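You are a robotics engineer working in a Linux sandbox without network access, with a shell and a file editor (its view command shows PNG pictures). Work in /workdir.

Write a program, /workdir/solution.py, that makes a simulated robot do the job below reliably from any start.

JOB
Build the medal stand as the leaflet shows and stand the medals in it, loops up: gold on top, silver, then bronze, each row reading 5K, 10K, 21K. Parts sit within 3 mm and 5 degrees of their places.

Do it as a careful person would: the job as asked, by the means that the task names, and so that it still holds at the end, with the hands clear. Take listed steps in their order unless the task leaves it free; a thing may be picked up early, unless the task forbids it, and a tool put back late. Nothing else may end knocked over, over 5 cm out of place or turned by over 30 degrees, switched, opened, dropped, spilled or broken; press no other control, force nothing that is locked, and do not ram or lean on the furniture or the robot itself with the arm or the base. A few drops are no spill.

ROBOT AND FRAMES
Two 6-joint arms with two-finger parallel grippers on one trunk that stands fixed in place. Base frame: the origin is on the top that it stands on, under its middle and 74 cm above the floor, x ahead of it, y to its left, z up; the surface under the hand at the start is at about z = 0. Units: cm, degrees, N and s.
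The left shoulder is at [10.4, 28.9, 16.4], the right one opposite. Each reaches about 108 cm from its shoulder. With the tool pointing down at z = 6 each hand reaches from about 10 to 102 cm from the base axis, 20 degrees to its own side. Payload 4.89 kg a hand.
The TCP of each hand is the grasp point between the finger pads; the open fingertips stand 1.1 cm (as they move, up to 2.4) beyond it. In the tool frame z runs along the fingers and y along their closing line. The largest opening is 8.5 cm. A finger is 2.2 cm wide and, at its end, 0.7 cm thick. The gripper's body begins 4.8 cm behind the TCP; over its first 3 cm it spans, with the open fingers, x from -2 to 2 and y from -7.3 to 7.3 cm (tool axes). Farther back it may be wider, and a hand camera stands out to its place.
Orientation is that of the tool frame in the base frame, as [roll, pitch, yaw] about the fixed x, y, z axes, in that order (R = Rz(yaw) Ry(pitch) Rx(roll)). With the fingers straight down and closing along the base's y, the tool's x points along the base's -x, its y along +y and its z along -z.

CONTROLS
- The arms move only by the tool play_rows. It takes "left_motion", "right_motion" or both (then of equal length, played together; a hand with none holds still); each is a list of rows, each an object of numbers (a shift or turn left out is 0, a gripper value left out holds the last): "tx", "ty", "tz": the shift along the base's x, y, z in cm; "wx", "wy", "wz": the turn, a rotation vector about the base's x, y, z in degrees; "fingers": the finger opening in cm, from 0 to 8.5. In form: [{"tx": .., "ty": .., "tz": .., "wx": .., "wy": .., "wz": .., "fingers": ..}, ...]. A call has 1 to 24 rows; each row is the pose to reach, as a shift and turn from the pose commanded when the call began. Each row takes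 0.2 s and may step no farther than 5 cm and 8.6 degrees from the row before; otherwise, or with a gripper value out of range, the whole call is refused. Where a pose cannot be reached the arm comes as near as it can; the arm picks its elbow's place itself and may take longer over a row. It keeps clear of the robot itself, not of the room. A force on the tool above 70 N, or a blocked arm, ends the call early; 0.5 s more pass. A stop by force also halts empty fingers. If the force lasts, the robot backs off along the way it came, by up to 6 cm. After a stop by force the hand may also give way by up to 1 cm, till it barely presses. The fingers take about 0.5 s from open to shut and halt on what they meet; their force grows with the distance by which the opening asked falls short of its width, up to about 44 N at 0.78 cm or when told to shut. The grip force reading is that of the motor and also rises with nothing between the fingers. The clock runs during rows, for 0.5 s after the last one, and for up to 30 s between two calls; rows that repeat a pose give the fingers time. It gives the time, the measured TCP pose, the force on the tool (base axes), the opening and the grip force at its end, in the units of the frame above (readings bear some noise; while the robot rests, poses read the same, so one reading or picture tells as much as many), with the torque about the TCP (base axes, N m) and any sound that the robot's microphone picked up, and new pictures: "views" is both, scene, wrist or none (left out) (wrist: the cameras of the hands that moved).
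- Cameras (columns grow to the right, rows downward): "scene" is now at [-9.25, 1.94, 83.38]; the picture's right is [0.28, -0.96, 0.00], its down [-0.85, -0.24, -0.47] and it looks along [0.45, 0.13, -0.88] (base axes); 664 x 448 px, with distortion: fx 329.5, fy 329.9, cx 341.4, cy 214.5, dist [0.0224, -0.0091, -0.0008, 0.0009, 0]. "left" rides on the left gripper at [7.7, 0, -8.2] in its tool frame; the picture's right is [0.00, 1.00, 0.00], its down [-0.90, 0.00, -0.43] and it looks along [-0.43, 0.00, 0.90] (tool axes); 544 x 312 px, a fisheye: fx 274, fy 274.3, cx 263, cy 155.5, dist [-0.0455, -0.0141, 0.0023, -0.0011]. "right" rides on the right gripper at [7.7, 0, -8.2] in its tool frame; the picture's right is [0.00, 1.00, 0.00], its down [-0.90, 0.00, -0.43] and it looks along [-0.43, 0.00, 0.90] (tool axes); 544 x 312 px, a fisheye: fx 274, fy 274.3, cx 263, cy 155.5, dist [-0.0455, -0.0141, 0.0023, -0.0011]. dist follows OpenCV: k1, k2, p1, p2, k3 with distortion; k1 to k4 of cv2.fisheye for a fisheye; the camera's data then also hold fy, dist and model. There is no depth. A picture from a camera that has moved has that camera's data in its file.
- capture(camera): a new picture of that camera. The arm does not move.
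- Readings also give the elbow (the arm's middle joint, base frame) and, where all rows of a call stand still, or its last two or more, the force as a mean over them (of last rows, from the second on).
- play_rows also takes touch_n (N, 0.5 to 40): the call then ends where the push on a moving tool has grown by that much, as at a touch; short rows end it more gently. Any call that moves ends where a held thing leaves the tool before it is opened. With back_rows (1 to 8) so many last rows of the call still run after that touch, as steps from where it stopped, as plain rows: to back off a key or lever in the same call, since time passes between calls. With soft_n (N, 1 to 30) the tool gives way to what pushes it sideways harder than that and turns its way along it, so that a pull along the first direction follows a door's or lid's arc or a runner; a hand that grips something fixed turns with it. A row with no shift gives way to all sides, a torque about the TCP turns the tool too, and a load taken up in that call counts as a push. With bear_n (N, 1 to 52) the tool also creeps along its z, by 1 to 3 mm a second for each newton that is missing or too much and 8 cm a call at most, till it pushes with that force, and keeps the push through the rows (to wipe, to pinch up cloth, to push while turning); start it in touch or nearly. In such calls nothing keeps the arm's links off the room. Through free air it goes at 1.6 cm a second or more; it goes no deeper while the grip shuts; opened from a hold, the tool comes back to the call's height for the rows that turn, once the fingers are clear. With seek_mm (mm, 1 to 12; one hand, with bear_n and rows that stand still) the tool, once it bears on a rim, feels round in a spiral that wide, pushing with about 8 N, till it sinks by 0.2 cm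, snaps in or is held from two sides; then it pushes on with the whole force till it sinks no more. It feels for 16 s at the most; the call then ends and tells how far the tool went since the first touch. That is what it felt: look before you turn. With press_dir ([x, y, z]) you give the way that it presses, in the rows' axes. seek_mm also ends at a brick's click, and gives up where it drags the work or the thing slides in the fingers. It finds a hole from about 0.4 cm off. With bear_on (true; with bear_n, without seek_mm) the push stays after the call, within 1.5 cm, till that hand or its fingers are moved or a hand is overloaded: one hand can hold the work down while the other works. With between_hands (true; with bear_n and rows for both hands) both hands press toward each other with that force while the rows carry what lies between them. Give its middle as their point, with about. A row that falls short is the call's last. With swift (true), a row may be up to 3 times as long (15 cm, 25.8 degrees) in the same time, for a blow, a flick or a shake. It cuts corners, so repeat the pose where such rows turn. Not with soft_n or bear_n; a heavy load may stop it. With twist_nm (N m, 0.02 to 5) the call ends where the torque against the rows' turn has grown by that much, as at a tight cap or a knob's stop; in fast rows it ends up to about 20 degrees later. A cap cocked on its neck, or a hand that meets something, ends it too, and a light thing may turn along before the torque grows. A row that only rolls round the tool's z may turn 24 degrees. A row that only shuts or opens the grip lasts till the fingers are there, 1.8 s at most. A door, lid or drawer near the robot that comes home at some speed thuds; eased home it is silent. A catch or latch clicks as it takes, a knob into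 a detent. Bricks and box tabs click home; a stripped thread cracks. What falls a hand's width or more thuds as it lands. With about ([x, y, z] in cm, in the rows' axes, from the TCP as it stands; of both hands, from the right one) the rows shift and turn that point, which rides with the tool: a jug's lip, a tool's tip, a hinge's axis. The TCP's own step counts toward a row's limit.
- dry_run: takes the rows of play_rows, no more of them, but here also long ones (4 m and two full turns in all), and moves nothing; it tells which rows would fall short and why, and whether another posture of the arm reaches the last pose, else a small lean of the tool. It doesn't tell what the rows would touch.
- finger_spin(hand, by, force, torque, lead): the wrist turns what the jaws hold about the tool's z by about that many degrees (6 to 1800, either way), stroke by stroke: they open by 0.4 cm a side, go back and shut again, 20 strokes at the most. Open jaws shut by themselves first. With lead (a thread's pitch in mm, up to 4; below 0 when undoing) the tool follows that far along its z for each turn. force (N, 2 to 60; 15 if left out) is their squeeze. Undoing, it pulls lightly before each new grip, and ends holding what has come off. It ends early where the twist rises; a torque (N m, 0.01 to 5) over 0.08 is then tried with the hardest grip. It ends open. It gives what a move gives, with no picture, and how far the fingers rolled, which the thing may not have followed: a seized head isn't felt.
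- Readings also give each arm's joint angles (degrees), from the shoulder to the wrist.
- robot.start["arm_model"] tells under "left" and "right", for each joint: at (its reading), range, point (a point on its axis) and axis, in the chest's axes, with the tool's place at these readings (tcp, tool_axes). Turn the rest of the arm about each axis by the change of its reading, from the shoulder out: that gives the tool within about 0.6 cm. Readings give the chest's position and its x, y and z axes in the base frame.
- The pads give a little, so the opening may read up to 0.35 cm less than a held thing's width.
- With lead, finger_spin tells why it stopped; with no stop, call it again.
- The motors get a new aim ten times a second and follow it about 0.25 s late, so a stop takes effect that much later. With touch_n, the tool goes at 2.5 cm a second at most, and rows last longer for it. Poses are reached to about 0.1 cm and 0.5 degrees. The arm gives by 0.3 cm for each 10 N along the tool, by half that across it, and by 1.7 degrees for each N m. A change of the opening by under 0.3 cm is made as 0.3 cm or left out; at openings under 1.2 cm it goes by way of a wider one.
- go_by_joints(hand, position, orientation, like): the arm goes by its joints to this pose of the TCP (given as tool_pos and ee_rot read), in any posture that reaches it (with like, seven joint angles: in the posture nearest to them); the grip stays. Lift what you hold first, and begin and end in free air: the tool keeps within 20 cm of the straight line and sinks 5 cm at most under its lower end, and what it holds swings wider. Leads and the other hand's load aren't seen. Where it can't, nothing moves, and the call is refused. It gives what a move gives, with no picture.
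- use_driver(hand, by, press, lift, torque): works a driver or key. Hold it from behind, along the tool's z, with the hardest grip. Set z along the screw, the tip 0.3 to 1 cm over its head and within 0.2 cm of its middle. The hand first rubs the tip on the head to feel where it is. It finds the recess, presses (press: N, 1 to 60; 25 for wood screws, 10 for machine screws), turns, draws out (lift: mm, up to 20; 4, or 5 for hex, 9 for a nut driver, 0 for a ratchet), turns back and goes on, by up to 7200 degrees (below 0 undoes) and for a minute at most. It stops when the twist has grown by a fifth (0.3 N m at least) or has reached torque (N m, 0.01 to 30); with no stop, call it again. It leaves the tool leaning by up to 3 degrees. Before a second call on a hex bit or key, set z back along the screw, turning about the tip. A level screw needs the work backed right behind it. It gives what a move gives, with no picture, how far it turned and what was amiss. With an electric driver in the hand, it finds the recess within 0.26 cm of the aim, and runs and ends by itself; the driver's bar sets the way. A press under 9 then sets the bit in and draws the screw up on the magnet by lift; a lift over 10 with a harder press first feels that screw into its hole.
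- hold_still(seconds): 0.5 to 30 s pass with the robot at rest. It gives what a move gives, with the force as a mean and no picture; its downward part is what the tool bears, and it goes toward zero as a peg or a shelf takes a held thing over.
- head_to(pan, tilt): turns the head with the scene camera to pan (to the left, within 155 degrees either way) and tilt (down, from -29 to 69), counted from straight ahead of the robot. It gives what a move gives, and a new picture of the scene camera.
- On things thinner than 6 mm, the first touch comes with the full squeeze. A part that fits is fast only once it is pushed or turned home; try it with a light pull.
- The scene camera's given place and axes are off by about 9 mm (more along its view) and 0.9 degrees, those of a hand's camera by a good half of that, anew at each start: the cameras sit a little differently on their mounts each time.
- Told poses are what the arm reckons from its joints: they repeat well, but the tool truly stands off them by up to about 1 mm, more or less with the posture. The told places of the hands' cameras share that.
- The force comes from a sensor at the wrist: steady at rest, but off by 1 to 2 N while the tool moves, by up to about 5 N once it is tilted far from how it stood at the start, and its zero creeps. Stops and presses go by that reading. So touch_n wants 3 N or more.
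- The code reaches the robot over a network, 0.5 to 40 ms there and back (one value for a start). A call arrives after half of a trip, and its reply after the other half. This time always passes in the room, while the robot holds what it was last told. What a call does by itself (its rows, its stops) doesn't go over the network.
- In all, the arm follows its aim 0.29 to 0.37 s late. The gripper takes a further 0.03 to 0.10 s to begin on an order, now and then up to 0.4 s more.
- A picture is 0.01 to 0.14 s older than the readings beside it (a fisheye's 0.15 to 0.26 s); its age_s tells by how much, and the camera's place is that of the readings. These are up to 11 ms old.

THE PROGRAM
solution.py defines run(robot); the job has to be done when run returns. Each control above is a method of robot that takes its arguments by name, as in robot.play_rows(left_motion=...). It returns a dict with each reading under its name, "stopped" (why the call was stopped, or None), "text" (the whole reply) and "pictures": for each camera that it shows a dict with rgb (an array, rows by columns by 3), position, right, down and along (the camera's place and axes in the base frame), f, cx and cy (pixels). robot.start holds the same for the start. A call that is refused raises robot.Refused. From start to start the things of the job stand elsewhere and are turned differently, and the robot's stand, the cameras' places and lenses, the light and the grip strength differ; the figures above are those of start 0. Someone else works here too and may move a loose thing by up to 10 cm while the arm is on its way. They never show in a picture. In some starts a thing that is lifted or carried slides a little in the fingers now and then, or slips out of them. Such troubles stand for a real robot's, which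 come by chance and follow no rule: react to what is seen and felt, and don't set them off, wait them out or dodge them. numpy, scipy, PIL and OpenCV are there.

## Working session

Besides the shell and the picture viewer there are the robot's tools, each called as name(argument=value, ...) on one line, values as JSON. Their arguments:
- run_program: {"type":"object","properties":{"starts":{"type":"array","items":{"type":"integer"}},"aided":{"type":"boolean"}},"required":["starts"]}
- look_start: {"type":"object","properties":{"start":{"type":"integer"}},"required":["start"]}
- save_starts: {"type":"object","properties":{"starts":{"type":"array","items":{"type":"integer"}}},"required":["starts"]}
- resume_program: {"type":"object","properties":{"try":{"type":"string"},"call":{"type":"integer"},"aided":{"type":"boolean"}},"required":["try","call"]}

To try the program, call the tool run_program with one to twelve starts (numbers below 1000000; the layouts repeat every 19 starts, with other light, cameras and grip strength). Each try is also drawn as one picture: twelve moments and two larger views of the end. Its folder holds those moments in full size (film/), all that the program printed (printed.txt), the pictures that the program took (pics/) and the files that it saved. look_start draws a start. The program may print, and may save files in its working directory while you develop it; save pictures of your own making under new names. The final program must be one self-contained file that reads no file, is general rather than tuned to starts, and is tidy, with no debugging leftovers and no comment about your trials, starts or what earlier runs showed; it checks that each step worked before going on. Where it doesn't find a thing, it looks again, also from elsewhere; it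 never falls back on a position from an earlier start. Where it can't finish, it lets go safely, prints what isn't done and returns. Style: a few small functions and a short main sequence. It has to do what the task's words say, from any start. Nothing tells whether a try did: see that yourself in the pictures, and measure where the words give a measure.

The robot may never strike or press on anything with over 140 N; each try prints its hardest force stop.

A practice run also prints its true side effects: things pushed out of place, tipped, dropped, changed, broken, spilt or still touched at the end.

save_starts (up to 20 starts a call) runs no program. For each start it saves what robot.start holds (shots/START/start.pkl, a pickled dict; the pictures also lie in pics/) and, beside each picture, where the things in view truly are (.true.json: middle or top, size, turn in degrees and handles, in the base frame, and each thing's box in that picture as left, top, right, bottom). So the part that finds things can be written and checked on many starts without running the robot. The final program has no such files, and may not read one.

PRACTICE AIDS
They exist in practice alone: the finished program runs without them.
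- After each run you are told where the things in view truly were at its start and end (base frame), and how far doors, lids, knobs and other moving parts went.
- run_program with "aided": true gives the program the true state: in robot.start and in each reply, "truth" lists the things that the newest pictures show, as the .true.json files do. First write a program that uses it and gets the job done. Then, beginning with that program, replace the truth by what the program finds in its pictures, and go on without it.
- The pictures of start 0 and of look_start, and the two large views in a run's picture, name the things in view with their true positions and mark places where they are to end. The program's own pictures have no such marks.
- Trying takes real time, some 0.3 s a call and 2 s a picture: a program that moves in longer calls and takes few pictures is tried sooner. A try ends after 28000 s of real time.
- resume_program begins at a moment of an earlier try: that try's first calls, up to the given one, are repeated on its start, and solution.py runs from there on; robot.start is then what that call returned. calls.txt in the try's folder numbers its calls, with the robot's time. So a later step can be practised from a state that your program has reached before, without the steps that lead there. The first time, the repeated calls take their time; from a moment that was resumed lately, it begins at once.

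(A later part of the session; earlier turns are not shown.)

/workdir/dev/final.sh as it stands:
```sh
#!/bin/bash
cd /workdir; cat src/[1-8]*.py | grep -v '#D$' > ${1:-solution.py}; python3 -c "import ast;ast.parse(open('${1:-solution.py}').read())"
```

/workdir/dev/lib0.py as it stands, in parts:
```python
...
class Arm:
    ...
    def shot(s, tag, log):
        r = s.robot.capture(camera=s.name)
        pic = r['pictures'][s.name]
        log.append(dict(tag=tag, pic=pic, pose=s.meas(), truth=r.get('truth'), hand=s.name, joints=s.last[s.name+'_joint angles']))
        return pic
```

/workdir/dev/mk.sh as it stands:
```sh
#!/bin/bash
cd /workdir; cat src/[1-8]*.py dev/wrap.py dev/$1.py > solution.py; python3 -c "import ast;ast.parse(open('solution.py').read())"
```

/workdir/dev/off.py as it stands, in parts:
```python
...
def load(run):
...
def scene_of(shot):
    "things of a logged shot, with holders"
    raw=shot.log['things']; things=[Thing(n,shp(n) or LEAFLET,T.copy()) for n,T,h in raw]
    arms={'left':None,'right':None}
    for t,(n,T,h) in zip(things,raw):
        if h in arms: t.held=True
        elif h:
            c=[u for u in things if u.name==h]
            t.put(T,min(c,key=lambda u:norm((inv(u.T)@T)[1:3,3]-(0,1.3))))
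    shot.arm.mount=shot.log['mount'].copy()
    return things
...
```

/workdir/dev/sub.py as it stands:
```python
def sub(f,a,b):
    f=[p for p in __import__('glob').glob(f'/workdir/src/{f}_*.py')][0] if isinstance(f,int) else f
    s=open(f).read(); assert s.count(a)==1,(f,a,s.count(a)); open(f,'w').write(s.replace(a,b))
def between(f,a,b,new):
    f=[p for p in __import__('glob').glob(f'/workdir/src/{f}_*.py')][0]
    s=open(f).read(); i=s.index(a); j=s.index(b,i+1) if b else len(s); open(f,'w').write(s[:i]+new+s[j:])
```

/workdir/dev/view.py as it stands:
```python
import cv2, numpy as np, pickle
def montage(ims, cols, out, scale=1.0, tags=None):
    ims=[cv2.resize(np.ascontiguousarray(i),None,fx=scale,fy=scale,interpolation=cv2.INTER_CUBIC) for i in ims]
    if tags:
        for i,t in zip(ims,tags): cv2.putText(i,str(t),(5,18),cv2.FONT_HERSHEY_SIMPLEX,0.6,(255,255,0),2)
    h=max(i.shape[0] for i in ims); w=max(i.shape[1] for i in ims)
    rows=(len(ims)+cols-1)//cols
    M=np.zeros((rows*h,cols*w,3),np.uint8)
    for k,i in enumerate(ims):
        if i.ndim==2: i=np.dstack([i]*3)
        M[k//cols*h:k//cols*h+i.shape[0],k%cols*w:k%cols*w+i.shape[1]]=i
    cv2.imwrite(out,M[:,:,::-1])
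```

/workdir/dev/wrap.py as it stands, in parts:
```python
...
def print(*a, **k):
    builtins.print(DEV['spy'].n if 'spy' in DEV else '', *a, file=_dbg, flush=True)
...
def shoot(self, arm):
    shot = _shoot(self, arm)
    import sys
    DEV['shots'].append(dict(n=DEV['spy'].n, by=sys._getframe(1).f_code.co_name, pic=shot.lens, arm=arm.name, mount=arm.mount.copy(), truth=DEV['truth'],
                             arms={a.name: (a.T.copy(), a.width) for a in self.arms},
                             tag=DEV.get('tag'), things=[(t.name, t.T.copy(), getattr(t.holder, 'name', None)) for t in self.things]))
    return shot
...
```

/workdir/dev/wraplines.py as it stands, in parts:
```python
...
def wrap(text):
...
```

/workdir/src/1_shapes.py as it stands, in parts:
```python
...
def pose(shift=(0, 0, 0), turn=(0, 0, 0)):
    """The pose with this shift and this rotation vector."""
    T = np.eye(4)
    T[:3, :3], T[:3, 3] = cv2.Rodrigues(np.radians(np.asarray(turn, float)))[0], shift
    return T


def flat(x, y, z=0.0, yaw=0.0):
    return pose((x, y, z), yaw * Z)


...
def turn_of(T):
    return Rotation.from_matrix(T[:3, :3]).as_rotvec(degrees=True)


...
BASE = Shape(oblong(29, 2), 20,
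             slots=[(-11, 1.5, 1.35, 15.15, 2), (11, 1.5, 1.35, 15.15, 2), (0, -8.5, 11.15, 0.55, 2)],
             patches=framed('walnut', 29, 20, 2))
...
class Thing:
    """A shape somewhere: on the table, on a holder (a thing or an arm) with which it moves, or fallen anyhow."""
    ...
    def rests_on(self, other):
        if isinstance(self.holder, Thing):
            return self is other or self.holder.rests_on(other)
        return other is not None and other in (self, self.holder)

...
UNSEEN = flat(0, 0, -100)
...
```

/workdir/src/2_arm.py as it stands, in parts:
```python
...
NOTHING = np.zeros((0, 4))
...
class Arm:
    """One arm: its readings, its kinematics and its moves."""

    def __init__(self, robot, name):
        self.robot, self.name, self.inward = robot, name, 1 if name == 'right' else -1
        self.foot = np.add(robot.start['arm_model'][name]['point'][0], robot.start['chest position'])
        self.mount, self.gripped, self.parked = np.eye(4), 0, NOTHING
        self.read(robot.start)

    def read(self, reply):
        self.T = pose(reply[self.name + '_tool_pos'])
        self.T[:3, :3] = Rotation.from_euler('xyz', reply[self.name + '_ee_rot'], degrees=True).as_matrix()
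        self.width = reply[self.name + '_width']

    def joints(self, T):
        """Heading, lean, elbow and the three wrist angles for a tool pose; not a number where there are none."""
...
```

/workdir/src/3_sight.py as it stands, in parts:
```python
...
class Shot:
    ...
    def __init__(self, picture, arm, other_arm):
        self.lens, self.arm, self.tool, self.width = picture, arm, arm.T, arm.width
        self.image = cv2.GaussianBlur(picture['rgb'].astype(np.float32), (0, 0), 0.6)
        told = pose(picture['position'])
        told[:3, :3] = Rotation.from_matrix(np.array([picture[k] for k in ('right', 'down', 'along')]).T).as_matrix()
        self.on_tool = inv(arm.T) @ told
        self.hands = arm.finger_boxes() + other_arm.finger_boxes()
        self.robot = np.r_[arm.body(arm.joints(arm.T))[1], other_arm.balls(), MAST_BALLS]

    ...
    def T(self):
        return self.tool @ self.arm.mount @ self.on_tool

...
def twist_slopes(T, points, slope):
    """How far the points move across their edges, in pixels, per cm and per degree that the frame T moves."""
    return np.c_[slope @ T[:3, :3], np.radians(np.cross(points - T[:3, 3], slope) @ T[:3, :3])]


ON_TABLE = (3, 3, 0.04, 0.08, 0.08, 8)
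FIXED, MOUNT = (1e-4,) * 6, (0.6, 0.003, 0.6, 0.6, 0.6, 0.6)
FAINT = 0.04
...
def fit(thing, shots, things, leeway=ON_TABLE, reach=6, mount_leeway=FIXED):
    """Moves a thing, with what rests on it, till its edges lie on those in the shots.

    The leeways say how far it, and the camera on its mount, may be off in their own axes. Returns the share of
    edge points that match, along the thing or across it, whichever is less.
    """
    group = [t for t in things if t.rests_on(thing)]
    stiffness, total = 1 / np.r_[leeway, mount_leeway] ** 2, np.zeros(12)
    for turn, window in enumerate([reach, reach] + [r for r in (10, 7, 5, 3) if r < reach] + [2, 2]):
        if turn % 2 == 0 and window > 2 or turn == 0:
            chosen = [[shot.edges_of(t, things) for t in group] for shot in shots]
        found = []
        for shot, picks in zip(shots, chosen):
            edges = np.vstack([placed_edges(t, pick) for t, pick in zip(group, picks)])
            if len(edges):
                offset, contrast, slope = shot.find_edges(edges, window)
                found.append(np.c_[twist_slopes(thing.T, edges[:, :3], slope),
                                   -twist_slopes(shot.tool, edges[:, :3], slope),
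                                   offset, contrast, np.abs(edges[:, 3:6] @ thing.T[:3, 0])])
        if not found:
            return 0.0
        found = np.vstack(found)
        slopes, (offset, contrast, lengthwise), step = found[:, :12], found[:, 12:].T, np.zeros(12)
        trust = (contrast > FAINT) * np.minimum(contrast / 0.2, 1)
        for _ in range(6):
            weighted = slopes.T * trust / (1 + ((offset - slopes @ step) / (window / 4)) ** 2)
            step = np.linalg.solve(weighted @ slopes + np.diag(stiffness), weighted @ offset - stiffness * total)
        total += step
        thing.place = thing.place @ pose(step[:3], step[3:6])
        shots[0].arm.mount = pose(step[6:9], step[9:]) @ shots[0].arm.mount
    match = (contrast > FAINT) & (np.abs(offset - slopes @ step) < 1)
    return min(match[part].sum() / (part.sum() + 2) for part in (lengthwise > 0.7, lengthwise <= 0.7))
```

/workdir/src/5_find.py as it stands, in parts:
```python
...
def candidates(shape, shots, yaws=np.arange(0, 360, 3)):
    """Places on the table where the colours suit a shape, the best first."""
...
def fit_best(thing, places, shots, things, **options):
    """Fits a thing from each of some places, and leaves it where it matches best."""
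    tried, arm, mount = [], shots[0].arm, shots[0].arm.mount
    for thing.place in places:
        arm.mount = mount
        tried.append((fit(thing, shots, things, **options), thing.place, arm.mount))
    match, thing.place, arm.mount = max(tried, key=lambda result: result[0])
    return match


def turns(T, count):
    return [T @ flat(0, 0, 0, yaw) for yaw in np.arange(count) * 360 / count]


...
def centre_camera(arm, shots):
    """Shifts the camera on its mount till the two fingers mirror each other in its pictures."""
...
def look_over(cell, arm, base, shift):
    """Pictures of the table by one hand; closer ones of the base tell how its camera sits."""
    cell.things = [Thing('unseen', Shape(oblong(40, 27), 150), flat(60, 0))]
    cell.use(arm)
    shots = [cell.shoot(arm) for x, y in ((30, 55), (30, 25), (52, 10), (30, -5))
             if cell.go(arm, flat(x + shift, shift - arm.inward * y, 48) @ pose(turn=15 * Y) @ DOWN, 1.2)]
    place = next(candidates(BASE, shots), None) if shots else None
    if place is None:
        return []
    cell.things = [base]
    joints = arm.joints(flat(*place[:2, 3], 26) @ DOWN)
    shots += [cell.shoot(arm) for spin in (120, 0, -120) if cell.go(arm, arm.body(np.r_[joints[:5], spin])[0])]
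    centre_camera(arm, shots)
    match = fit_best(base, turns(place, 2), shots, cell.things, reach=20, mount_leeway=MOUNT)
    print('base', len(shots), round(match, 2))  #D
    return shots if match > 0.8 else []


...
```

```bash
cd /workdir && cp -r src old/src_v10 && cat > /tmp/e.py <<'E'
exec(open('/workdir/dev/sub.py').read())
sub(2,"""    \"\"\"One arm: its readings, its kinematics and its moves.\"\"\"
""","""    \"\"\"One arm: its readings, its kinematics and its moves.

    Its mount tells how the hand camera sits off its told place, its skew how far the wrist leans off its reading.
    \"\"\"
""")
sub(2,"self.mount, self.gripped, self.parked = np.eye(4), 0, NOTHING","self.mount, self.skew, self.gripped, self.parked = np.eye(4), 0, 0, NOTHING")
sub(3,"        self.on_tool = inv(arm.T) @ told\n","        self.on_tool, self.wrist_axis = inv(arm.T) @ told, flat(0, 0, 0, arm.joints(arm.T)[5])[:3, 0]\n")
sub(3,"return self.tool @ self.arm.mount @ self.on_tool","return self.tool @ pose(turn=self.arm.skew * self.wrist_axis) @ self.arm.mount @ self.on_tool")
sub(3,"FIXED, MOUNT = (1e-4,) * 6, (0.6, 0.003, 0.6, 0.6, 0.6, 0.6)","FIXED, MOUNT = (1e-4,) * 7, (0.6, 0.003, 0.6, 0.6, 0.6, 0.6, 0.15)")
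sub(3,"""    The leeways say how far it, and the camera on its mount, may be off in their own axes. Returns the share of
    edge points that match, along the thing or across it, whichever is less.
    \"\"\"
    group = [t for t in things if t.rests_on(thing)]
    stiffness, total = 1 / np.r_[leeway, mount_leeway] ** 2, np.zeros(12)
""","""    The leeways say how far it, and the camera's mount and skew, may be off in their own axes. Returns the share of
    edge points that match, along the thing or across it, whichever is less.
    \"\"\"
    group, arm = [t for t in things if t.rests_on(thing)], shots[0].arm
    stiffness, total = 1 / np.r_[leeway, mount_leeway] ** 2, np.zeros(13)
""")
sub(3,"""                found.append(np.c_[twist_slopes(thing.T, edges[:, :3], slope),
                                   -twist_slopes(shot.tool, edges[:, :3], slope),
""","""                camera = -twist_slopes(shot.tool, edges[:, :3], slope)
                found.append(np.c_[twist_slopes(thing.T, edges[:, :3], slope), camera, camera[:, 3:] @ shot.wrist_axis,
""")
sub(3,"found[:, :12], found[:, 12:].T, np.zeros(12)","found[:, :13], found[:, 13:].T, np.zeros(13)")
sub(3,"        shots[0].arm.mount = pose(step[6:9], step[9:]) @ shots[0].arm.mount\n","        arm.mount, arm.skew = pose(step[6:9], step[9:12]) @ arm.mount, arm.skew + step[12]\n")
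between(5,"    tried, arm, mount = ","    return match\n","""    tried, arm = [], shots[0].arm
    before = arm.mount, arm.skew
    for thing.place in places:
        arm.mount, arm.skew = before
        tried.append((fit(thing, shots, things, **options), thing.place, arm.mount, arm.skew))
    match, thing.place, arm.mount, arm.skew = max(tried, key=lambda result: result[0])
""")
sub(5,"print('base', len(shots), round(match, 2))","print('base', len(shots), round(arm.skew, 2), round(match, 2))")
sub(5,"match > 0.8 else","match > 0.6 else")
sub('/workdir/dev/wrap.py',"mount=arm.mount.copy(),","mount=arm.mount.copy(), skew=arm.skew,")
E
python3 /tmp/e.py; cat > dev/t72.py <<'E'
exec(open('/workdir/dev/off.py').read())
R={(r[0],r[1]):r for r in pickle.load(open('/tmp/cal0.pkl','rb'))+pickle.load(open('/tmp/cal1.pkl','rb'))}
out=[]
for run in sorted(glob.glob('/workdir/runs/028_*')+glob.glob('/workdir/runs/021_*')):
  L,cell,shots=load(run); st=int(run.split('start')[1])
  for name in ('right','left'):
    S=[s for s in shots if s.arm.name==name][:7]; arm=S[0].arm; arm.width=S[0].width
    base=Thing('base',BASE,UNSEEN); cell.things=[base]
    place=next(candidates(BASE,S[:4])); centre_camera(arm,S)
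    m=fit_best(base,turns(place,2),S,cell.things,reach=20,mount_leeway=MOUNT); r=R[st,name]
    out.append((m,arm.skew,turn_of(arm.mount)[2]-r[2],r[3][0][1]-r[2]))
    if abs(arm.skew)>0.15 or m<0.95 or abs(out[-1][2])>0.3: print(st,name,np.round(out[-1],2))
print(np.mean(out,0),np.std(out,0))
E
OMP_NUM_THREADS=1 python3 dev/t72.py
```

```text
6 left [ 0.96 -0.04 -0.74 -0.71]
9 left [0.95 0.2  0.37 0.18]
1019 right [0.99 0.21 0.39 0.23]
1019 left [ 0.98  0.23  0.08 -0.1 ]
1023 left [ 0.97 -0.55  0.03  0.56]
[0.976 0.008 0.044 0.04 ] [0.011 0.126 0.205 0.203]
```

```bash
cd /workdir && python3 dev/wraplines.py >/dev/null 2>&1; sed -i "s/shot.arm.mount=shot.log\['mount'\].copy()/shot.arm.mount=shot.log['mount'].copy(); shot.arm.skew=shot.log.get('skew',0)/" dev/off.py; cat > dev/margins.py <<'E'
import sys,glob,re
for run in sorted(sum((glob.glob(f'/workdir/runs/{a}*') for a in sys.argv[1].split(',')),[])):
    t=open(run+'/dbg.txt').read()
    f=lambda p:min([float(x) for x in re.findall(p,t)] or [9])
    med=re.findall(r'medals (\d) \[.*?\] \[(.*?)\]',t)
    print(run[-4:],'skew',re.findall(r'\d base \d (\S+) \S+\n',t),'base',f(r'\d base \d.* ([\d.]+)\n'),'loc',f(r'locate \D+ ([\d.]+)'),'med',[(n,min(map(float,m.split()))) for n,m in med],'look',sorted(float(x) for x in re.findall(r'look \D+ ([\d.]+)',t))[:2],'check',f(r'check .* True ([\d.]+)'))
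E
python3 dev/margins.py 028; dev/final.sh old/final_v11.py; awk 'length>120' old/final_v11.py; dev/mk.sh m1
```

```text
1008 skew [] base 0.96 loc 0.74 med [('2', 0.7)] look [0.2, 0.38] check 0.66
1019 skew [] base 0.97 loc 0.73 med [('2', 0.74)] look [0.4, 0.4] check 0.74
1020 skew [] base 0.96 loc 0.75 med [('2', 0.67)] look [0.0, 0.49] check 0.55
1021 skew [] base 0.97 loc 0.73 med [('2', 0.76)] look [0.49, 0.5] check 0.64
1022 skew [] base 0.97 loc 0.76 med [('2', 0.59)] look [0.47, 0.5] check 0.55
1023 skew [] base 0.7 loc 9 med [] look [] check 9
1024 skew [] base 0.97 loc 0.78 med [('2', 0.59)] look [0.37, 0.38] check 0.5
1025 skew [] base 0.98 loc 0.73 med [('2', 0.79)] look [0.5, 0.5] check 0.64
1026 skew [] base 0.98 loc 0.76 med [('2', 0.73)] look [0.54, 0.56] check 0.64
1027 skew [] base 0.97 loc 0.74 med [('2', 0.61)] look [0.4, 0.5] check 0.58
1028 skew [] base 0.96 loc 0.76 med [('2', 0.69)] look [0.44, 0.44] check 0.61
1029 skew [] base 0.96 loc 0.75 med [('2', 0.8)] look [0.52, 0.55] check 0.58
```

run_program(starts=[1023,1030,1031,1032,1033,1034,1035,1036,1037,1042,1043,1044])

```text
start 1023: the program ran to its end; ended at 1032 s after 514 calls; force stops 0; side effects: none; picture: runs/029_start1023/film.png
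truly, at the start (base frame, cm): medal stand base middle [34.2, -1.3, 1.0], turned 171.0 degrees; stepped side middle [39.0, 22.2, 6.1], turned -85.0 degrees; stepped side middle [39.5, 17.2, 6.1], turned -85.0 degrees; slotted rail middle [31.1, 29.1, 1.4], turned 1.0 degrees; slotted rail middle [36.5, 33.3, 1.4], turned 0.0 degrees; slotted rail middle [41.7, 49.3, 1.4], turned 133.0 degrees; title plate middle [23.9, -28.9, 2.3], turned -118.0 degrees; round bronze medal middle [32.8, -33.6, 3.5], turned -118.0 degrees; six sided bronze medal middle [34.2, -41.6, 3.4], turned -118.0 degrees; square bronze medal middle [31.3, -25.6, 3.3], turned -118.0 degrees; round silver medal middle [40.2, -30.3, 3.5], turned -118.0 degrees; six sided silver medal middle [25.4, -36.9, 3.4], turned -118.0 degrees; square silver medal middle [35.7, -27.9, 3.3], turned -118.0 degrees; round gold medal middle [28.3, -31.3, 3.5], turned -118.0 degrees; six sided gold medal middle [29.8, -39.3, 3.4], turned -118.0 degrees; square gold medal middle [37.2, -35.9, 3.3], turned -118.0 degrees
truly, at the end (base frame, cm): medal stand base middle [34.2, -1.3, 1.0], turned 171.0 degrees; stepped side middle [44.9, -4.5, 6.1], turned 171.0 degrees; stepped side middle [23.1, -1.1, 6.1], turned 171.0 degrees; slotted rail middle [34.8, 2.1, 5.1], turned 171.0 degrees; slotted rail middle [33.3, -7.7, 11.1], turned 171.0 degrees; slotted rail middle [34.0, -2.8, 8.1], turned 171.0 degrees; title plate middle [35.4, 7.1, 2.7], turned 171.0 degrees; round bronze medal middle [41.1, 1.2, 7.9], turned 171.0 degrees; six sided bronze medal middle [34.7, 2.1, 7.8], turned 171.0 degrees; square bronze medal middle [28.3, 3.1, 7.7], turned 171.0 degrees; round silver medal middle [40.3, -3.7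, 10.9], turned 171.0 degrees; six sided silver medal middle [33.9, -2.7, 10.8], turned 171.0 degrees; square silver medal middle [27.6, -1.7, 10.7], turned 171.0 degrees; round gold medal middle [39.5, -8.6, 13.9], turned 171.0 degrees; six sided gold medal middle [33.2, -7.7, 13.8], turned 171.0 degrees; square gold medal middle [27.0, -6.7, 13.7], turned 171.0 degrees

start 1030: the program ran to its end; ended at 813 s after 421 calls; force stops 0; side effects: none; picture: runs/029_start1030/film.png
truly, at the start (base frame, cm): medal stand base middle [32.4, 2.4, 1.0], turned 174.0 degrees; stepped side middle [28.7, 25.4, 6.1], turned -84.0 degrees; stepped side middle [29.2, 20.4, 6.1], turned -84.0 degrees; slotted rail middle [32.0, 33.2, 1.4], turned -4.0 degrees; slotted rail middle [36.7, 38.5, 1.4], turned -1.0 degrees; slotted rail middle [27.7, 53.3, 1.4], turned -9.0 degrees; title plate middle [24.3, -25.2, 2.3], turned -109.0 degrees; round bronze medal middle [33.8, -28.4, 3.5], turned -109.0 degrees; six sided bronze medal middle [36.5, -36.0, 3.4], turned -109.0 degrees; square bronze medal middle [31.1, -20.7, 3.3], turned -109.0 degrees; round silver medal middle [40.6, -23.9, 3.5], turned -109.0 degrees; six sided silver medal middle [27.0, -32.8, 3.4], turned -109.0 degrees; square silver medal middle [35.8, -22.3, 3.3], turned -109.0 degrees; round gold medal middle [29.0, -26.8, 3.5], turned -109.0 degrees; six sided gold medal middle [31.7, -34.4, 3.4], turned -109.0 degrees; square gold medal middle [38.5, -30.0, 3.3], turned -109.0 degrees
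truly, at the end (base frame, cm): medal stand base middle [32.4, 2.4, 1.0], turned 174.0 degrees; stepped side middle [43.3, -0.2, 6.1], turned 174.0 degrees; stepped side middle [21.4, 2.1, 6.1], turned 174.0 degrees; slotted rail middle [31.8, -4.0, 11.1], turned -6.0 degrees; slotted rail middle [32.9, 6.0, 5.1], turned -6.0 degrees; slotted rail middle [32.3, 1.0, 8.1], turned -6.0 degrees; title plate middle [33.3, 10.9, 2.7], turned 174.0 degrees; round bronze medal middle [39.3, 5.3, 7.9], turned 174.0 degrees; six sided bronze medal middle [32.7, 6.0, 7.8], turned 174.0 degrees; square bronze medal middle [26.3, 6.6, 7.7], turned 174.0 degrees; round silver medal middle [38.6, 0.3, 10.9], turned 174.0 degrees; six sided silver medal middle [32.2, 1.0, 10.8], turned 174.0 degrees; square silver medal middle [25.8, 1.7, 10.7], turned 174.0 degrees; round gold medal middle [38.2, -4.6, 13.9], turned 174.0 degrees; six sided gold medal middle [31.8, -3.9, 13.8], turned 174.0 degrees; square gold medal middle [25.5, -3.3, 13.7], turned 174.0 degrees

start 1031: the program ran to its end; ended at 1022 s after 514 calls; force stops 0; side effects: none; picture: runs/029_start1031/film.png
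truly, at the start (base frame, cm): medal stand base middle [18.8, 17.1, 1.0], turned -4.0 degrees; stepped side middle [29.5, 44.5, 6.1], turned -87.0 degrees; stepped side middle [29.8, 39.5, 6.1], turned -87.0 degrees; slotted rail middle [35.0, 51.4, 1.4], turned 0.0 degrees; slotted rail middle [44.9, 56.7, 1.4], turned 3.0 degrees; slotted rail middle [51.3, 66.4, 1.4], turned 177.0 degrees; title plate middle [26.4, -8.5, 2.3], turned -112.0 degrees; round bronze medal middle [35.7, -12.2, 3.5], turned -112.0 degrees; six sided bronze medal middle [37.9, -20.0, 3.4], turned -112.0 degrees; square bronze medal middle [33.5, -4.4, 3.3], turned -112.0 degrees; round silver medal middle [42.7, -8.2, 3.5], turned -112.0 degrees; six sided silver medal middle [28.7, -16.3, 3.4], turned -112.0 degrees; square silver medal middle [38.1, -6.3, 3.3], turned -112.0 degrees; round gold medal middle [31.1, -10.3, 3.5], turned -112.0 degrees; six sided gold medal middle [33.3, -18.1, 3.4], turned -112.0 degrees; square gold medal middle [40.3, -14.1, 3.3], turned -112.0 degrees
truly, at the end (base frame, cm): medal stand base middle [18.8, 17.2, 1.0], turned -4.0 degrees; stepped side middle [29.9, 17.9, 6.1], turned -4.0 degrees; stepped side middle [7.9, 19.5, 6.1], turned -4.0 degrees; slotted rail middle [19.3, 23.7, 11.1], turned 176.0 degrees; slotted rail middle [18.9, 18.7, 8.1], turned -4.0 degrees; slotted rail middle [18.6, 13.7, 5.1], turned -4.0 degrees; title plate middle [18.3, 8.7, 2.7], turned -4.0 degrees; round bronze medal middle [12.2, 14.2, 7.9], turned -4.0 degrees; six sided bronze medal middle [18.4, 13.7, 7.8], turned -4.0 degrees; square bronze medal middle [24.9, 13.3, 7.7], turned -4.0 degrees; round silver medal middle [12.5, 19.2, 10.9], turned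 -4.0 degrees; six sided silver medal middle [18.9, 18.9, 10.8], turned -4.0 degrees; square silver medal middle [25.4, 18.3, 10.7], turned -4.0 degrees; round gold medal middle [12.8, 24.2, 13.9], turned -4.0 degrees; six sided gold medal middle [19.2, 23.8, 13.8], turned -4.0 degrees; square gold medal middle [25.6, 23.3, 13.7], turned -4.0 degrees

start 1032: the program ran to its end; ended at 900 s after 458 calls; force stops 0; side effects: none; picture: runs/029_start1032/film.png
truly, at the start (base frame, cm): medal stand base middle [22.4, -3.2, 1.0], turned 10.0 degrees; stepped side middle [28.4, 20.0, 6.1], turned -90.0 degrees; stepped side middle [28.4, 15.0, 6.1], turned -90.0 degrees; slotted rail middle [29.9, 27.2, 1.4], turned 4.0 degrees; slotted rail middle [32.1, 32.9, 1.4], turned -3.0 degrees; slotted rail middle [33.5, 44.2, 1.4], turned -30.0 degrees; title plate middle [26.9, -29.0, 2.3], turned -88.0 degrees; round bronze medal middle [36.9, -28.7, 3.5], turned -88.0 degrees; six sided bronze medal middle [42.1, -34.9, 3.4], turned -88.0 degrees; square bronze medal middle [31.7, -22.4, 3.3], turned -88.0 degrees; round silver medal middle [41.7, -22.1, 3.5], turned -88.0 degrees; six sided silver medal middle [32.1, -35.2, 3.4], turned -88.0 degrees; square silver medal middle [36.7, -22.3, 3.3], turned -88.0 degrees; round gold medal middle [31.9, -28.8, 3.5], turned -88.0 degrees; six sided gold medal middle [37.1, -35.1, 3.4], turned -88.0 degrees; square gold medal middle [41.9, -28.5, 3.3], turned -88.0 degrees
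truly, at the end (base frame, cm): medal stand base middle [22.4, -3.0, 1.0], turned 10.0 degrees; stepped side middle [32.9, 0.3, 6.1], turned 10.0 degrees; stepped side middle [11.2, -3.4, 6.1], turned 10.0 degrees; slotted rail middle [21.2, 3.4, 11.1], turned 10.0 degrees; slotted rail middle [22.1, -1.5, 8.1], turned -170.0 degrees; slotted rail middle [22.9, -6.5, 5.1], turned -170.0 degrees; title plate middle [23.7, -11.4, 2.7], turned 10.0 degrees; round bronze medal middle [16.6, -7.6, 7.9], turned 10.0 degrees; six sided bronze medal middle [22.8, -6.4, 7.8], turned 10.0 degrees; square bronze medal middle [29.2, -5.4, 7.7], turned 10.0 degrees; round silver medal middle [15.9, -2.6, 10.9], turned 10.0 degrees; six sided silver medal middle [22.0, -1.6, 10.8], turned 9.0 degrees; square silver medal middle [28.4, -0.5, 10.7], turned 9.0 degrees; round gold medal middle [14.8, 2.3, 13.9], turned 10.0 degrees; six sided gold medal middle [21.2, 3.4, 13.8], turned 10.0 degrees; square gold medal middle [27.5, 4.5, 13.7], turned 10.0 degrees

start 1033: the program ran to its end; ended at 980 s after 502 calls; force stops 0; side effects: none; picture: runs/029_start1033/film.png
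truly, at the start (base frame, cm): medal stand base middle [25.3, 8.7, 1.0], turned -172.0 degrees; stepped side middle [36.2, 33.2, 6.1], turned -67.0 degrees; stepped side middle [38.1, 28.6, 6.1], turned -67.0 degrees; slotted rail middle [33.0, 65.7, 1.4], turned 2.0 degrees; slotted rail middle [40.4, 46.1, 1.4], turned -14.0 degrees; slotted rail middle [41.6, 55.4, 1.4], turned 2.0 degrees; title plate middle [14.1, -17.8, 2.3], turned -94.0 degrees; round bronze medal middle [24.1, -18.4, 3.5], turned -94.0 degrees; six sided bronze medal middle [28.7, -25.1, 3.4], turned -94.0 degrees; square bronze medal middle [19.5, -11.7, 3.3], turned -94.0 degrees; round silver medal middle [29.5, -12.3, 3.5], turned -94.0 degrees; six sided silver medal middle [18.7, -24.5, 3.4], turned -94.0 degrees; square silver medal middle [24.5, -12.0, 3.3], turned -94.0 degrees; round gold medal middle [19.1, -18.1, 3.5], turned -94.0 degrees; six sided gold medal middle [23.7, -24.8, 3.4], turned -94.0 degrees; square gold medal middle [29.1, -18.7, 3.3], turned -94.0 degrees
truly, at the end (base frame, cm): medal stand base middle [25.4, 8.6, 1.0], turned -172.0 degrees; stepped side middle [36.5, 8.7, 6.1], turned -172.0 degrees; stepped side middle [14.7, 5.5, 6.1], turned -172.0 degrees; slotted rail middle [24.9, 12.0, 5.1], turned -172.0 degrees; slotted rail middle [26.4, 2.1, 11.1], turned 8.0 degrees; slotted rail middle [25.6, 7.1, 8.1], turned -172.0 degrees; title plate middle [24.2, 17.0, 2.7], turned -171.0 degrees; round bronze medal middle [31.2, 13.0, 7.9], turned -171.0 degrees; six sided bronze medal middle [24.8, 12.0, 7.8], turned -172.0 degrees; square bronze medal middle [18.5, 11.1, 7.7], turned -172.0 degrees; round silver medal middle [32.0, 8.0, 10.9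], turned 9.0 degrees; six sided silver medal middle [25.6, 7.1, 10.8], turned -171.0 degrees; square silver medal middle [19.3, 6.1, 10.7], turned -171.0 degrees; round gold medal middle [32.7, 3.0, 13.9], turned -172.0 degrees; six sided gold medal middle [26.4, 2.1, 13.8], turned -171.0 degrees; square gold medal middle [20.1, 1.2, 13.7], turned -172.0 degrees

start 1034: the program ran to its end; ended at 1194 s after 609 calls; force stops 0; side effects: none; picture: runs/029_start1034/film.png
truly, at the start (base frame, cm): medal stand base middle [32.2, 3.1, 1.0], turned -174.0 degrees; stepped side middle [35.0, 26.4, 6.1], turned -95.0 degrees; stepped side middle [34.5, 21.4, 6.1], turned -95.0 degrees; slotted rail middle [39.9, 32.7, 1.4], turned -1.0 degrees; slotted rail middle [34.5, 43.0, 1.4], turned 6.0 degrees; slotted rail middle [39.7, 55.5, 1.4], turned -177.0 degrees; title plate middle [24.2, -28.9, 2.3], turned -117.0 degrees; round bronze medal middle [33.2, -33.4, 3.5], turned -117.0 degrees; six sided bronze medal middle [34.7, -41.3, 3.4], turned -117.0 degrees; square bronze medal middle [31.6, -25.4, 3.3], turned -117.0 degrees; round silver medal middle [40.5, -29.9, 3.5], turned -117.0 degrees; six sided silver medal middle [25.8, -36.8, 3.4], turned -117.0 degrees; square silver medal middle [36.0, -27.7, 3.3], turned -117.0 degrees; round gold medal middle [28.7, -31.1, 3.5], turned -117.0 degrees; six sided gold medal middle [30.3, -39.1, 3.4], turned -117.0 degrees; square gold medal middle [37.6, -35.6, 3.3], turned -117.0 degrees
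truly, at the end (base frame, cm): medal stand base middle [32.3, 2.9, 1.0], turned -174.0 degrees; stepped side middle [43.4, 2.6, 6.1], turned -174.0 degrees; stepped side middle [21.5, 0.3, 6.1], turned -174.0 degrees; slotted rail middle [33.0, -3.5, 11.1], turned -174.0 degrees; slotted rail middle [32.4, 1.5, 8.1], turned 6.0 degrees; slotted rail middle [31.9, 6.4, 5.1], turned 6.0 degrees; title plate middle [31.4, 11.4, 2.7], turned -174.0 degrees; round bronze medal middle [38.2, 7.0, 7.9], turned -174.0 degrees; six sided bronze medal middle [31.9, 6.3, 7.8], turned -174.0 degrees; square bronze medal middle [25.4, 5.8, 7.7], turned -174.0 degrees; round silver medal middle [38.7, 2.2, 10.9], turned -174.0 degrees; six sided silver medal middle [32.4, 1.5, 10.8], turned -174.0 degrees; square silver medal middle [25.9, 0.7, 10.7], turned -174.0 degrees; round gold medal middle [39.3, -2.8, 13.9], turned -174.0 degrees; six sided gold medal middle [32.9, -3.5, 13.8], turned -174.0 degrees; square gold medal middle [26.5, -4.1, 13.7], turned -174.0 degrees

start 1035: the program ran to its end; ended at 845 s after 432 calls; force stops 0; side effects: none; picture: runs/029_start1035/film.png
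truly, at the start (base frame, cm): medal stand base middle [22.9, -6.2, 1.0], turned -6.0 degrees; stepped side middle [22.5, 21.4, 6.1], turned -52.0 degrees; stepped side middle [25.6, 17.4, 6.1], turned -52.0 degrees; slotted rail middle [39.9, 32.4, 1.4], turned 3.0 degrees; slotted rail middle [35.3, 38.8, 1.4], turned -2.0 degrees; slotted rail middle [32.3, 48.5, 1.4], turned -167.0 degrees; title plate middle [19.9, -30.0, 2.3], turned -94.0 degrees; round bronze medal middle [29.9, -30.7, 3.5], turned -94.0 degrees; six sided bronze medal middle [34.4, -37.4, 3.4], turned -94.0 degrees; square bronze medal middle [25.3, -23.9, 3.3], turned -94.0 degrees; round silver medal middle [35.3, -24.6, 3.5], turned -94.0 degrees; six sided silver medal middle [24.5, -36.7, 3.4], turned -94.0 degrees; square silver medal middle [30.3, -24.3, 3.3], turned -94.0 degrees; round gold medal middle [24.9, -30.3, 3.5], turned -94.0 degrees; six sided gold medal middle [29.5, -37.0, 3.4], turned -94.0 degrees; square gold medal middle [34.9, -31.0, 3.3], turned -94.0 degrees
truly, at the end (base frame, cm): medal stand base middle [22.9, -5.9, 1.0], turned -5.0 degrees; stepped side middle [34.0, -5.4, 6.1], turned -5.0 degrees; stepped side middle [12.1, -3.5, 6.1], turned -5.0 degrees; slotted rail middle [22.6, -9.4, 5.1], turned -5.0 degrees; slotted rail middle [23.0, -4.4, 8.1], turned -5.0 degrees; slotted rail middle [23.5, 0.5, 11.1], turned 175.0 degrees; title plate middle [22.1, -14.4, 2.7], turned -5.0 degrees; round bronze medal middle [16.1, -8.9, 7.9], turned -5.0 degrees; six sided bronze medal middle [22.5, -9.4, 7.8], turned -5.0 degrees; square bronze medal middle [28.9, -10.0, 7.7], turned -5.0 degrees; round silver medal middle [16.7, -3.9, 10.9], turned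 -5.0 degrees; six sided silver medal middle [22.9, -4.4, 10.8], turned -4.0 degrees; square silver medal middle [29.3, -5.0, 10.7], turned -5.0 degrees; round gold medal middle [17.1, 1.1, 13.9], turned -5.0 degrees; six sided gold medal middle [23.4, 0.5, 13.8], turned -5.0 degrees; square gold medal middle [29.7, -0.1, 13.7], turned -5.0 degrees

start 1036: the program ran to its end; ended at 951 s after 480 calls; force stops 0; side effects: none; picture: runs/029_start1036/film.png
truly, at the start (base frame, cm): medal stand base middle [28.9, 10.3, 1.0], turned 17.0 degrees; stepped side middle [37.9, 36.8, 6.1], turned -92.0 degrees; stepped side middle [37.7, 31.8, 6.1], turned -92.0 degrees; slotted rail middle [39.7, 42.9, 1.4], turned 1.0 degrees; slotted rail middle [36.4, 49.0, 1.4], turned 3.0 degrees; slotted rail middle [28.6, 57.7, 1.4], turned 0.0 degrees; title plate middle [21.8, -22.1, 2.3], turned -68.0 degrees; round bronze medal middle [31.0, -18.3, 3.5], turned -68.0 degrees; six sided bronze medal middle [38.1, -22.4, 3.4], turned -68.0 degrees; square bronze medal middle [24.0, -14.3, 3.3], turned -68.0 degrees; round silver medal middle [33.3, -10.5, 3.5], turned -68.0 degrees; six sided silver medal middle [28.8, -26.1, 3.4], turned -68.0 degrees; square silver medal middle [28.6, -12.4, 3.3], turned -68.0 degrees; round gold medal middle [26.4, -20.2, 3.5], turned -68.0 degrees; six sided gold medal middle [33.4, -24.3, 3.4], turned -68.0 degrees; square gold medal middle [35.7, -16.4, 3.3], turned -68.0 degrees
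truly, at the end (base frame, cm): medal stand base middle [28.8, 10.5, 1.0], turned 18.0 degrees; stepped side middle [38.8, 15.3, 6.1], turned 18.0 degrees; stepped side middle [17.9, 8.6, 6.1], turned 18.0 degrees; slotted rail middle [26.9, 16.8, 11.1], turned 18.0 degrees; slotted rail middle [28.3, 12.0, 8.1], turned 18.0 degrees; slotted rail middle [29.8, 7.2, 5.1], turned 18.0 degrees; title plate middle [31.4, 2.4, 2.7], turned 18.0 degrees; round bronze medal middle [23.7, 5.2, 7.9], turned 18.0 degrees; six sided bronze medal middle [29.8, 7.2, 7.8], turned 18.0 degrees; square bronze medal middle [35.8, 9.1, 7.7], turned 18.0 degrees; round silver medal middle [22.3, 10.1, 10.9], turned 18.0 degrees; six sided silver medal middle [28.3, 11.9, 10.8], turned 18.0 degrees; square silver medal middle [34.4, 13.9, 10.7], turned 18.0 degrees; round gold medal middle [20.8, 14.8, 13.9], turned 18.0 degrees; six sided gold medal middle [26.7, 16.7, 13.8], turned 17.0 degrees; square gold medal middle [32.8, 18.6, 13.7], turned 17.0 degrees

start 1037: the program ran to its end; ended at 775 s after 405 calls; force stops 0; side effects: none; picture: runs/029_start1037/film.png
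truly, at the start (base frame, cm): medal stand base middle [35.8, 8.0, 1.0], turned -92.0 degrees; stepped side middle [44.4, 33.7, 6.1], turned -97.0 degrees; stepped side middle [43.8, 28.7, 6.1], turned -97.0 degrees; slotted rail middle [44.2, 42.1, 1.4], turned 171.0 degrees; slotted rail middle [44.0, 51.7, 1.4], turned -12.0 degrees; slotted rail middle [30.9, 63.7, 1.4], turned -169.0 degrees; title plate middle [15.7, -19.0, 2.3], turned -90.0 degrees; round bronze medal middle [25.7, -18.9, 3.5], turned -90.0 degrees; six sided bronze medal middle [30.7, -25.3, 3.4], turned -90.0 degrees; square bronze medal middle [20.6, -12.6, 3.3], turned -90.0 degrees; round silver medal middle [30.6, -12.5, 3.5], turned -90.0 degrees; six sided silver medal middle [20.7, -25.4, 3.4], turned -90.0 degrees; square silver medal middle [25.6, -12.5, 3.3], turned -90.0 degrees; round gold medal middle [20.7, -19.0, 3.5], turned -90.0 degrees; six sided gold medal middle [25.7, -25.3, 3.4], turned -90.0 degrees; square gold medal middle [30.7, -18.9, 3.3], turned -90.0 degrees
truly, at the end (base frame, cm): medal stand base middle [35.9, 8.0, 1.0], turned -92.0 degrees; stepped side middle [37.7, 19.0, 6.1], turned -92.0 degrees; stepped side middle [37.1, -3.0, 6.1], turned -92.0 degrees; slotted rail middle [37.4, 8.0, 8.1], turned -92.0 degrees; slotted rail middle [32.4, 8.1, 5.1], turned 89.0 degrees; slotted rail middle [42.4, 7.8, 11.1], turned 88.0 degrees; title plate middle [27.4, 8.3, 2.7], turned -92.0 degrees; round bronze medal middle [32.6, 14.6, 7.9], turned -91.0 degrees; six sided bronze medal middle [32.4, 8.1, 7.8], turned -91.0 degrees; square bronze medal middle [32.1, 1.7, 7.7], turned -91.0 degrees; round silver medal middle [37.6, 14.3, 10.9], turned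 -92.0 degrees; six sided silver medal middle [37.4, 8.0, 10.8], turned -92.0 degrees; square silver medal middle [37.2, 1.5, 10.7], turned -92.0 degrees; round gold medal middle [42.6, 14.2, 13.9], turned -92.0 degrees; six sided gold medal middle [42.2, 7.8, 13.8], turned -92.0 degrees; square gold medal middle [42.2, 1.4, 13.7], turned -92.0 degrees

start 1042: the program ran to its end; ended at 865 s after 433 calls; force stops 0; side effects: none; picture: runs/029_start1042/film.png
truly, at the start (base frame, cm): medal stand base middle [34.2, -1.3, 1.0], turned 171.0 degrees; stepped side middle [39.0, 22.2, 6.1], turned -85.0 degrees; stepped side middle [39.5, 17.2, 6.1], turned -85.0 degrees; slotted rail middle [31.1, 29.1, 1.4], turned 1.0 degrees; slotted rail middle [36.5, 33.3, 1.4], turned 0.0 degrees; slotted rail middle [41.7, 49.3, 1.4], turned 133.0 degrees; title plate middle [23.9, -28.9, 2.3], turned -118.0 degrees; round bronze medal middle [32.8, -33.6, 3.5], turned -118.0 degrees; six sided bronze medal middle [34.2, -41.6, 3.4], turned -118.0 degrees; square bronze medal middle [31.3, -25.6, 3.3], turned -118.0 degrees; round silver medal middle [40.2, -30.3, 3.5], turned -118.0 degrees; six sided silver medal middle [25.4, -36.9, 3.4], turned -118.0 degrees; square silver medal middle [35.7, -27.9, 3.3], turned -118.0 degrees; round gold medal middle [28.3, -31.3, 3.5], turned -118.0 degrees; six sided gold medal middle [29.8, -39.3, 3.4], turned -118.0 degrees; square gold medal middle [37.2, -35.9, 3.3], turned -118.0 degrees
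truly, at the end (base frame, cm): medal stand base middle [34.2, -1.5, 1.0], turned 171.0 degrees; stepped side middle [44.8, -4.7, 6.1], turned 171.0 degrees; stepped side middle [23.1, -1.2, 6.1], turned 171.0 degrees; slotted rail middle [34.0, -3.0, 8.1], turned 171.0 degrees; slotted rail middle [33.2, -7.9, 11.1], turned 171.0 degrees; slotted rail middle [34.7, 2.0, 5.1], turned 171.0 degrees; title plate middle [35.4, 6.9, 2.7], turned 171.0 degrees; round bronze medal middle [41.0, 0.9, 7.9], turned 171.0 degrees; six sided bronze medal middle [34.6, 2.0, 7.8], turned 171.0 degrees; square bronze medal middle [28.3, 3.0, 7.7], turned 170.0 degrees; round silver medal middle [40.2, -4.0, 10.9], turned 171.0 degrees; six sided silver medal middle [33.9, -3.0, 10.8], turned 171.0 degrees; square silver medal middle [27.6, -1.9, 10.7], turned 171.0 degrees; round gold medal middle [39.4, -9.0, 13.9], turned 171.0 degrees; six sided gold medal middle [33.2, -7.9, 13.8], turned 171.0 degrees; square gold medal middle [26.8, -6.9, 13.7], turned 171.0 degrees

start 1043: the program ran to its end; ended at 928 s after 446 calls; force stops 0; side effects: none; picture: runs/029_start1043/film.png
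truly, at the start (base frame, cm): medal stand base middle [33.8, -8.8, 1.0], turned 91.0 degrees; stepped side middle [33.5, 15.0, 6.1], turned -90.0 degrees; stepped side middle [33.5, 10.0, 6.1], turned -90.0 degrees; slotted rail middle [56.3, 17.0, 1.4], turned -159.0 degrees; slotted rail middle [45.9, 28.2, 1.4], turned -1.0 degrees; slotted rail middle [29.1, 40.1, 1.4], turned 17.0 degrees; title plate middle [23.7, -43.9, 2.3], turned -74.0 degrees; round bronze medal middle [33.4, -41.2, 3.5], turned -74.0 degrees; six sided bronze medal middle [39.9, -45.9, 3.4], turned -74.0 degrees; square bronze medal middle [26.8, -36.4, 3.3], turned -74.0 degrees; round silver medal middle [36.4, -33.6, 3.5], turned -74.0 degrees; six sided silver medal middle [30.3, -48.7, 3.4], turned -74.0 degrees; square silver medal middle [31.6, -35.0, 3.3], turned -74.0 degrees; round gold medal middle [28.5, -42.5, 3.5], turned -74.0 degrees; six sided gold medal middle [35.1, -47.3, 3.4], turned -74.0 degrees; square gold medal middle [38.2, -39.8, 3.3], turned -74.0 degrees
truly, at the end (base frame, cm): medal stand base middle [33.7, -8.8, 1.0], turned 91.0 degrees; stepped side middle [32.5, -19.9, 6.1], turned 91.0 degrees; stepped side middle [32.0, 2.1, 6.1], turned 91.0 degrees; slotted rail middle [37.2, -8.8, 5.1], turned -89.0 degrees; slotted rail middle [32.2, -8.9, 8.1], turned 91.0 degrees; slotted rail middle [27.2, -9.1, 11.1], turned 91.0 degrees; title plate middle [42.2, -8.7, 2.7], turned 91.0 degrees; round bronze medal middle [37.4, -15.2, 7.9], turned 91.0 degrees; six sided bronze medal middle [37.3, -8.9, 7.8], turned 91.0 degrees; square bronze medal middle [37.1, -2.5, 7.7], turned 91.0 degrees; round silver medal middle [32.4, -15.3, 10.9], turned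 91.0 degrees; six sided silver medal middle [32.3, -9.1, 10.8], turned 91.0 degrees; square silver medal middle [32.1, -2.5, 10.7], turned 91.0 degrees; round gold medal middle [27.4, -15.6, 13.9], turned 92.0 degrees; six sided gold medal middle [27.3, -9.1, 13.8], turned 91.0 degrees; square gold medal middle [27.1, -2.6, 13.7], turned 91.0 degrees

start 1044: the program ran to its end; ended at 897 s after 435 calls; force stops 0; side effects: none; picture: runs/029_start1044/film.png
truly, at the start (base frame, cm): medal stand base middle [34.9, -2.7, 1.0], turned 100.0 degrees; stepped side middle [23.9, 27.3, 6.1], turned -112.0 degrees; stepped side middle [22.0, 22.6, 6.1], turned -112.0 degrees; slotted rail middle [30.9, 56.1, 1.4], turned -4.0 degrees; slotted rail middle [51.2, 35.4, 1.4], turned -20.0 degrees; slotted rail middle [37.7, 47.3, 1.4], turned 1.0 degrees; title plate middle [17.6, -31.4, 2.3], turned -96.0 degrees; round bronze medal middle [27.5, -32.4, 3.5], turned -96.0 degrees; six sided bronze medal middle [31.9, -39.2, 3.4], turned -96.0 degrees; square bronze medal middle [23.2, -25.5, 3.3], turned -96.0 degrees; round silver medal middle [33.2, -26.5, 3.5], turned -96.0 degrees; six sided silver medal middle [21.9, -38.2, 3.4], turned -96.0 degrees; square silver medal middle [28.2, -26.0, 3.3], turned -96.0 degrees; round gold medal middle [22.6, -31.9, 3.5], turned -96.0 degrees; six sided gold medal middle [26.9, -38.7, 3.4], turned -96.0 degrees; square gold medal middle [32.5, -32.9, 3.3], turned -96.0 degrees
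truly, at the end (base frame, cm): medal stand base middle [34.8, -2.7, 1.0], turned 100.0 degrees; stepped side middle [35.3, -13.8, 6.1], turned 101.0 degrees; stepped side middle [31.3, 7.8, 6.1], turned 100.0 degrees; slotted rail middle [38.2, -2.1, 5.1], turned -80.0 degrees; slotted rail middle [28.4, -3.9, 11.1], turned -79.0 degrees; slotted rail middle [33.3, -3.0, 8.1], turned 100.0 degrees; title plate middle [43.1, -1.2, 2.7], turned 100.0 degrees; round bronze medal middle [39.3, -8.4, 7.9], turned 101.0 degrees; six sided bronze medal middle [38.2, -2.2, 7.8], turned 100.0 degrees; square bronze medal middle [37.1, 4.2, 7.7], turned 101.0 degrees; round silver medal middle [34.5, -9.4, 10.9], turned 101.0 degrees; six sided silver medal middle [33.3, -3.2, 10.8], turned 101.0 degrees; square silver medal middle [32.1, 3.3, 10.7], turned 101.0 degrees; round gold medal middle [29.5, -10.2, 13.9], turned 101.0 degrees; six sided gold medal middle [28.3, -4.0, 13.8], turned 101.0 degrees; square gold medal middle [27.2, 2.4, 13.7], turned 101.0 degrees
```

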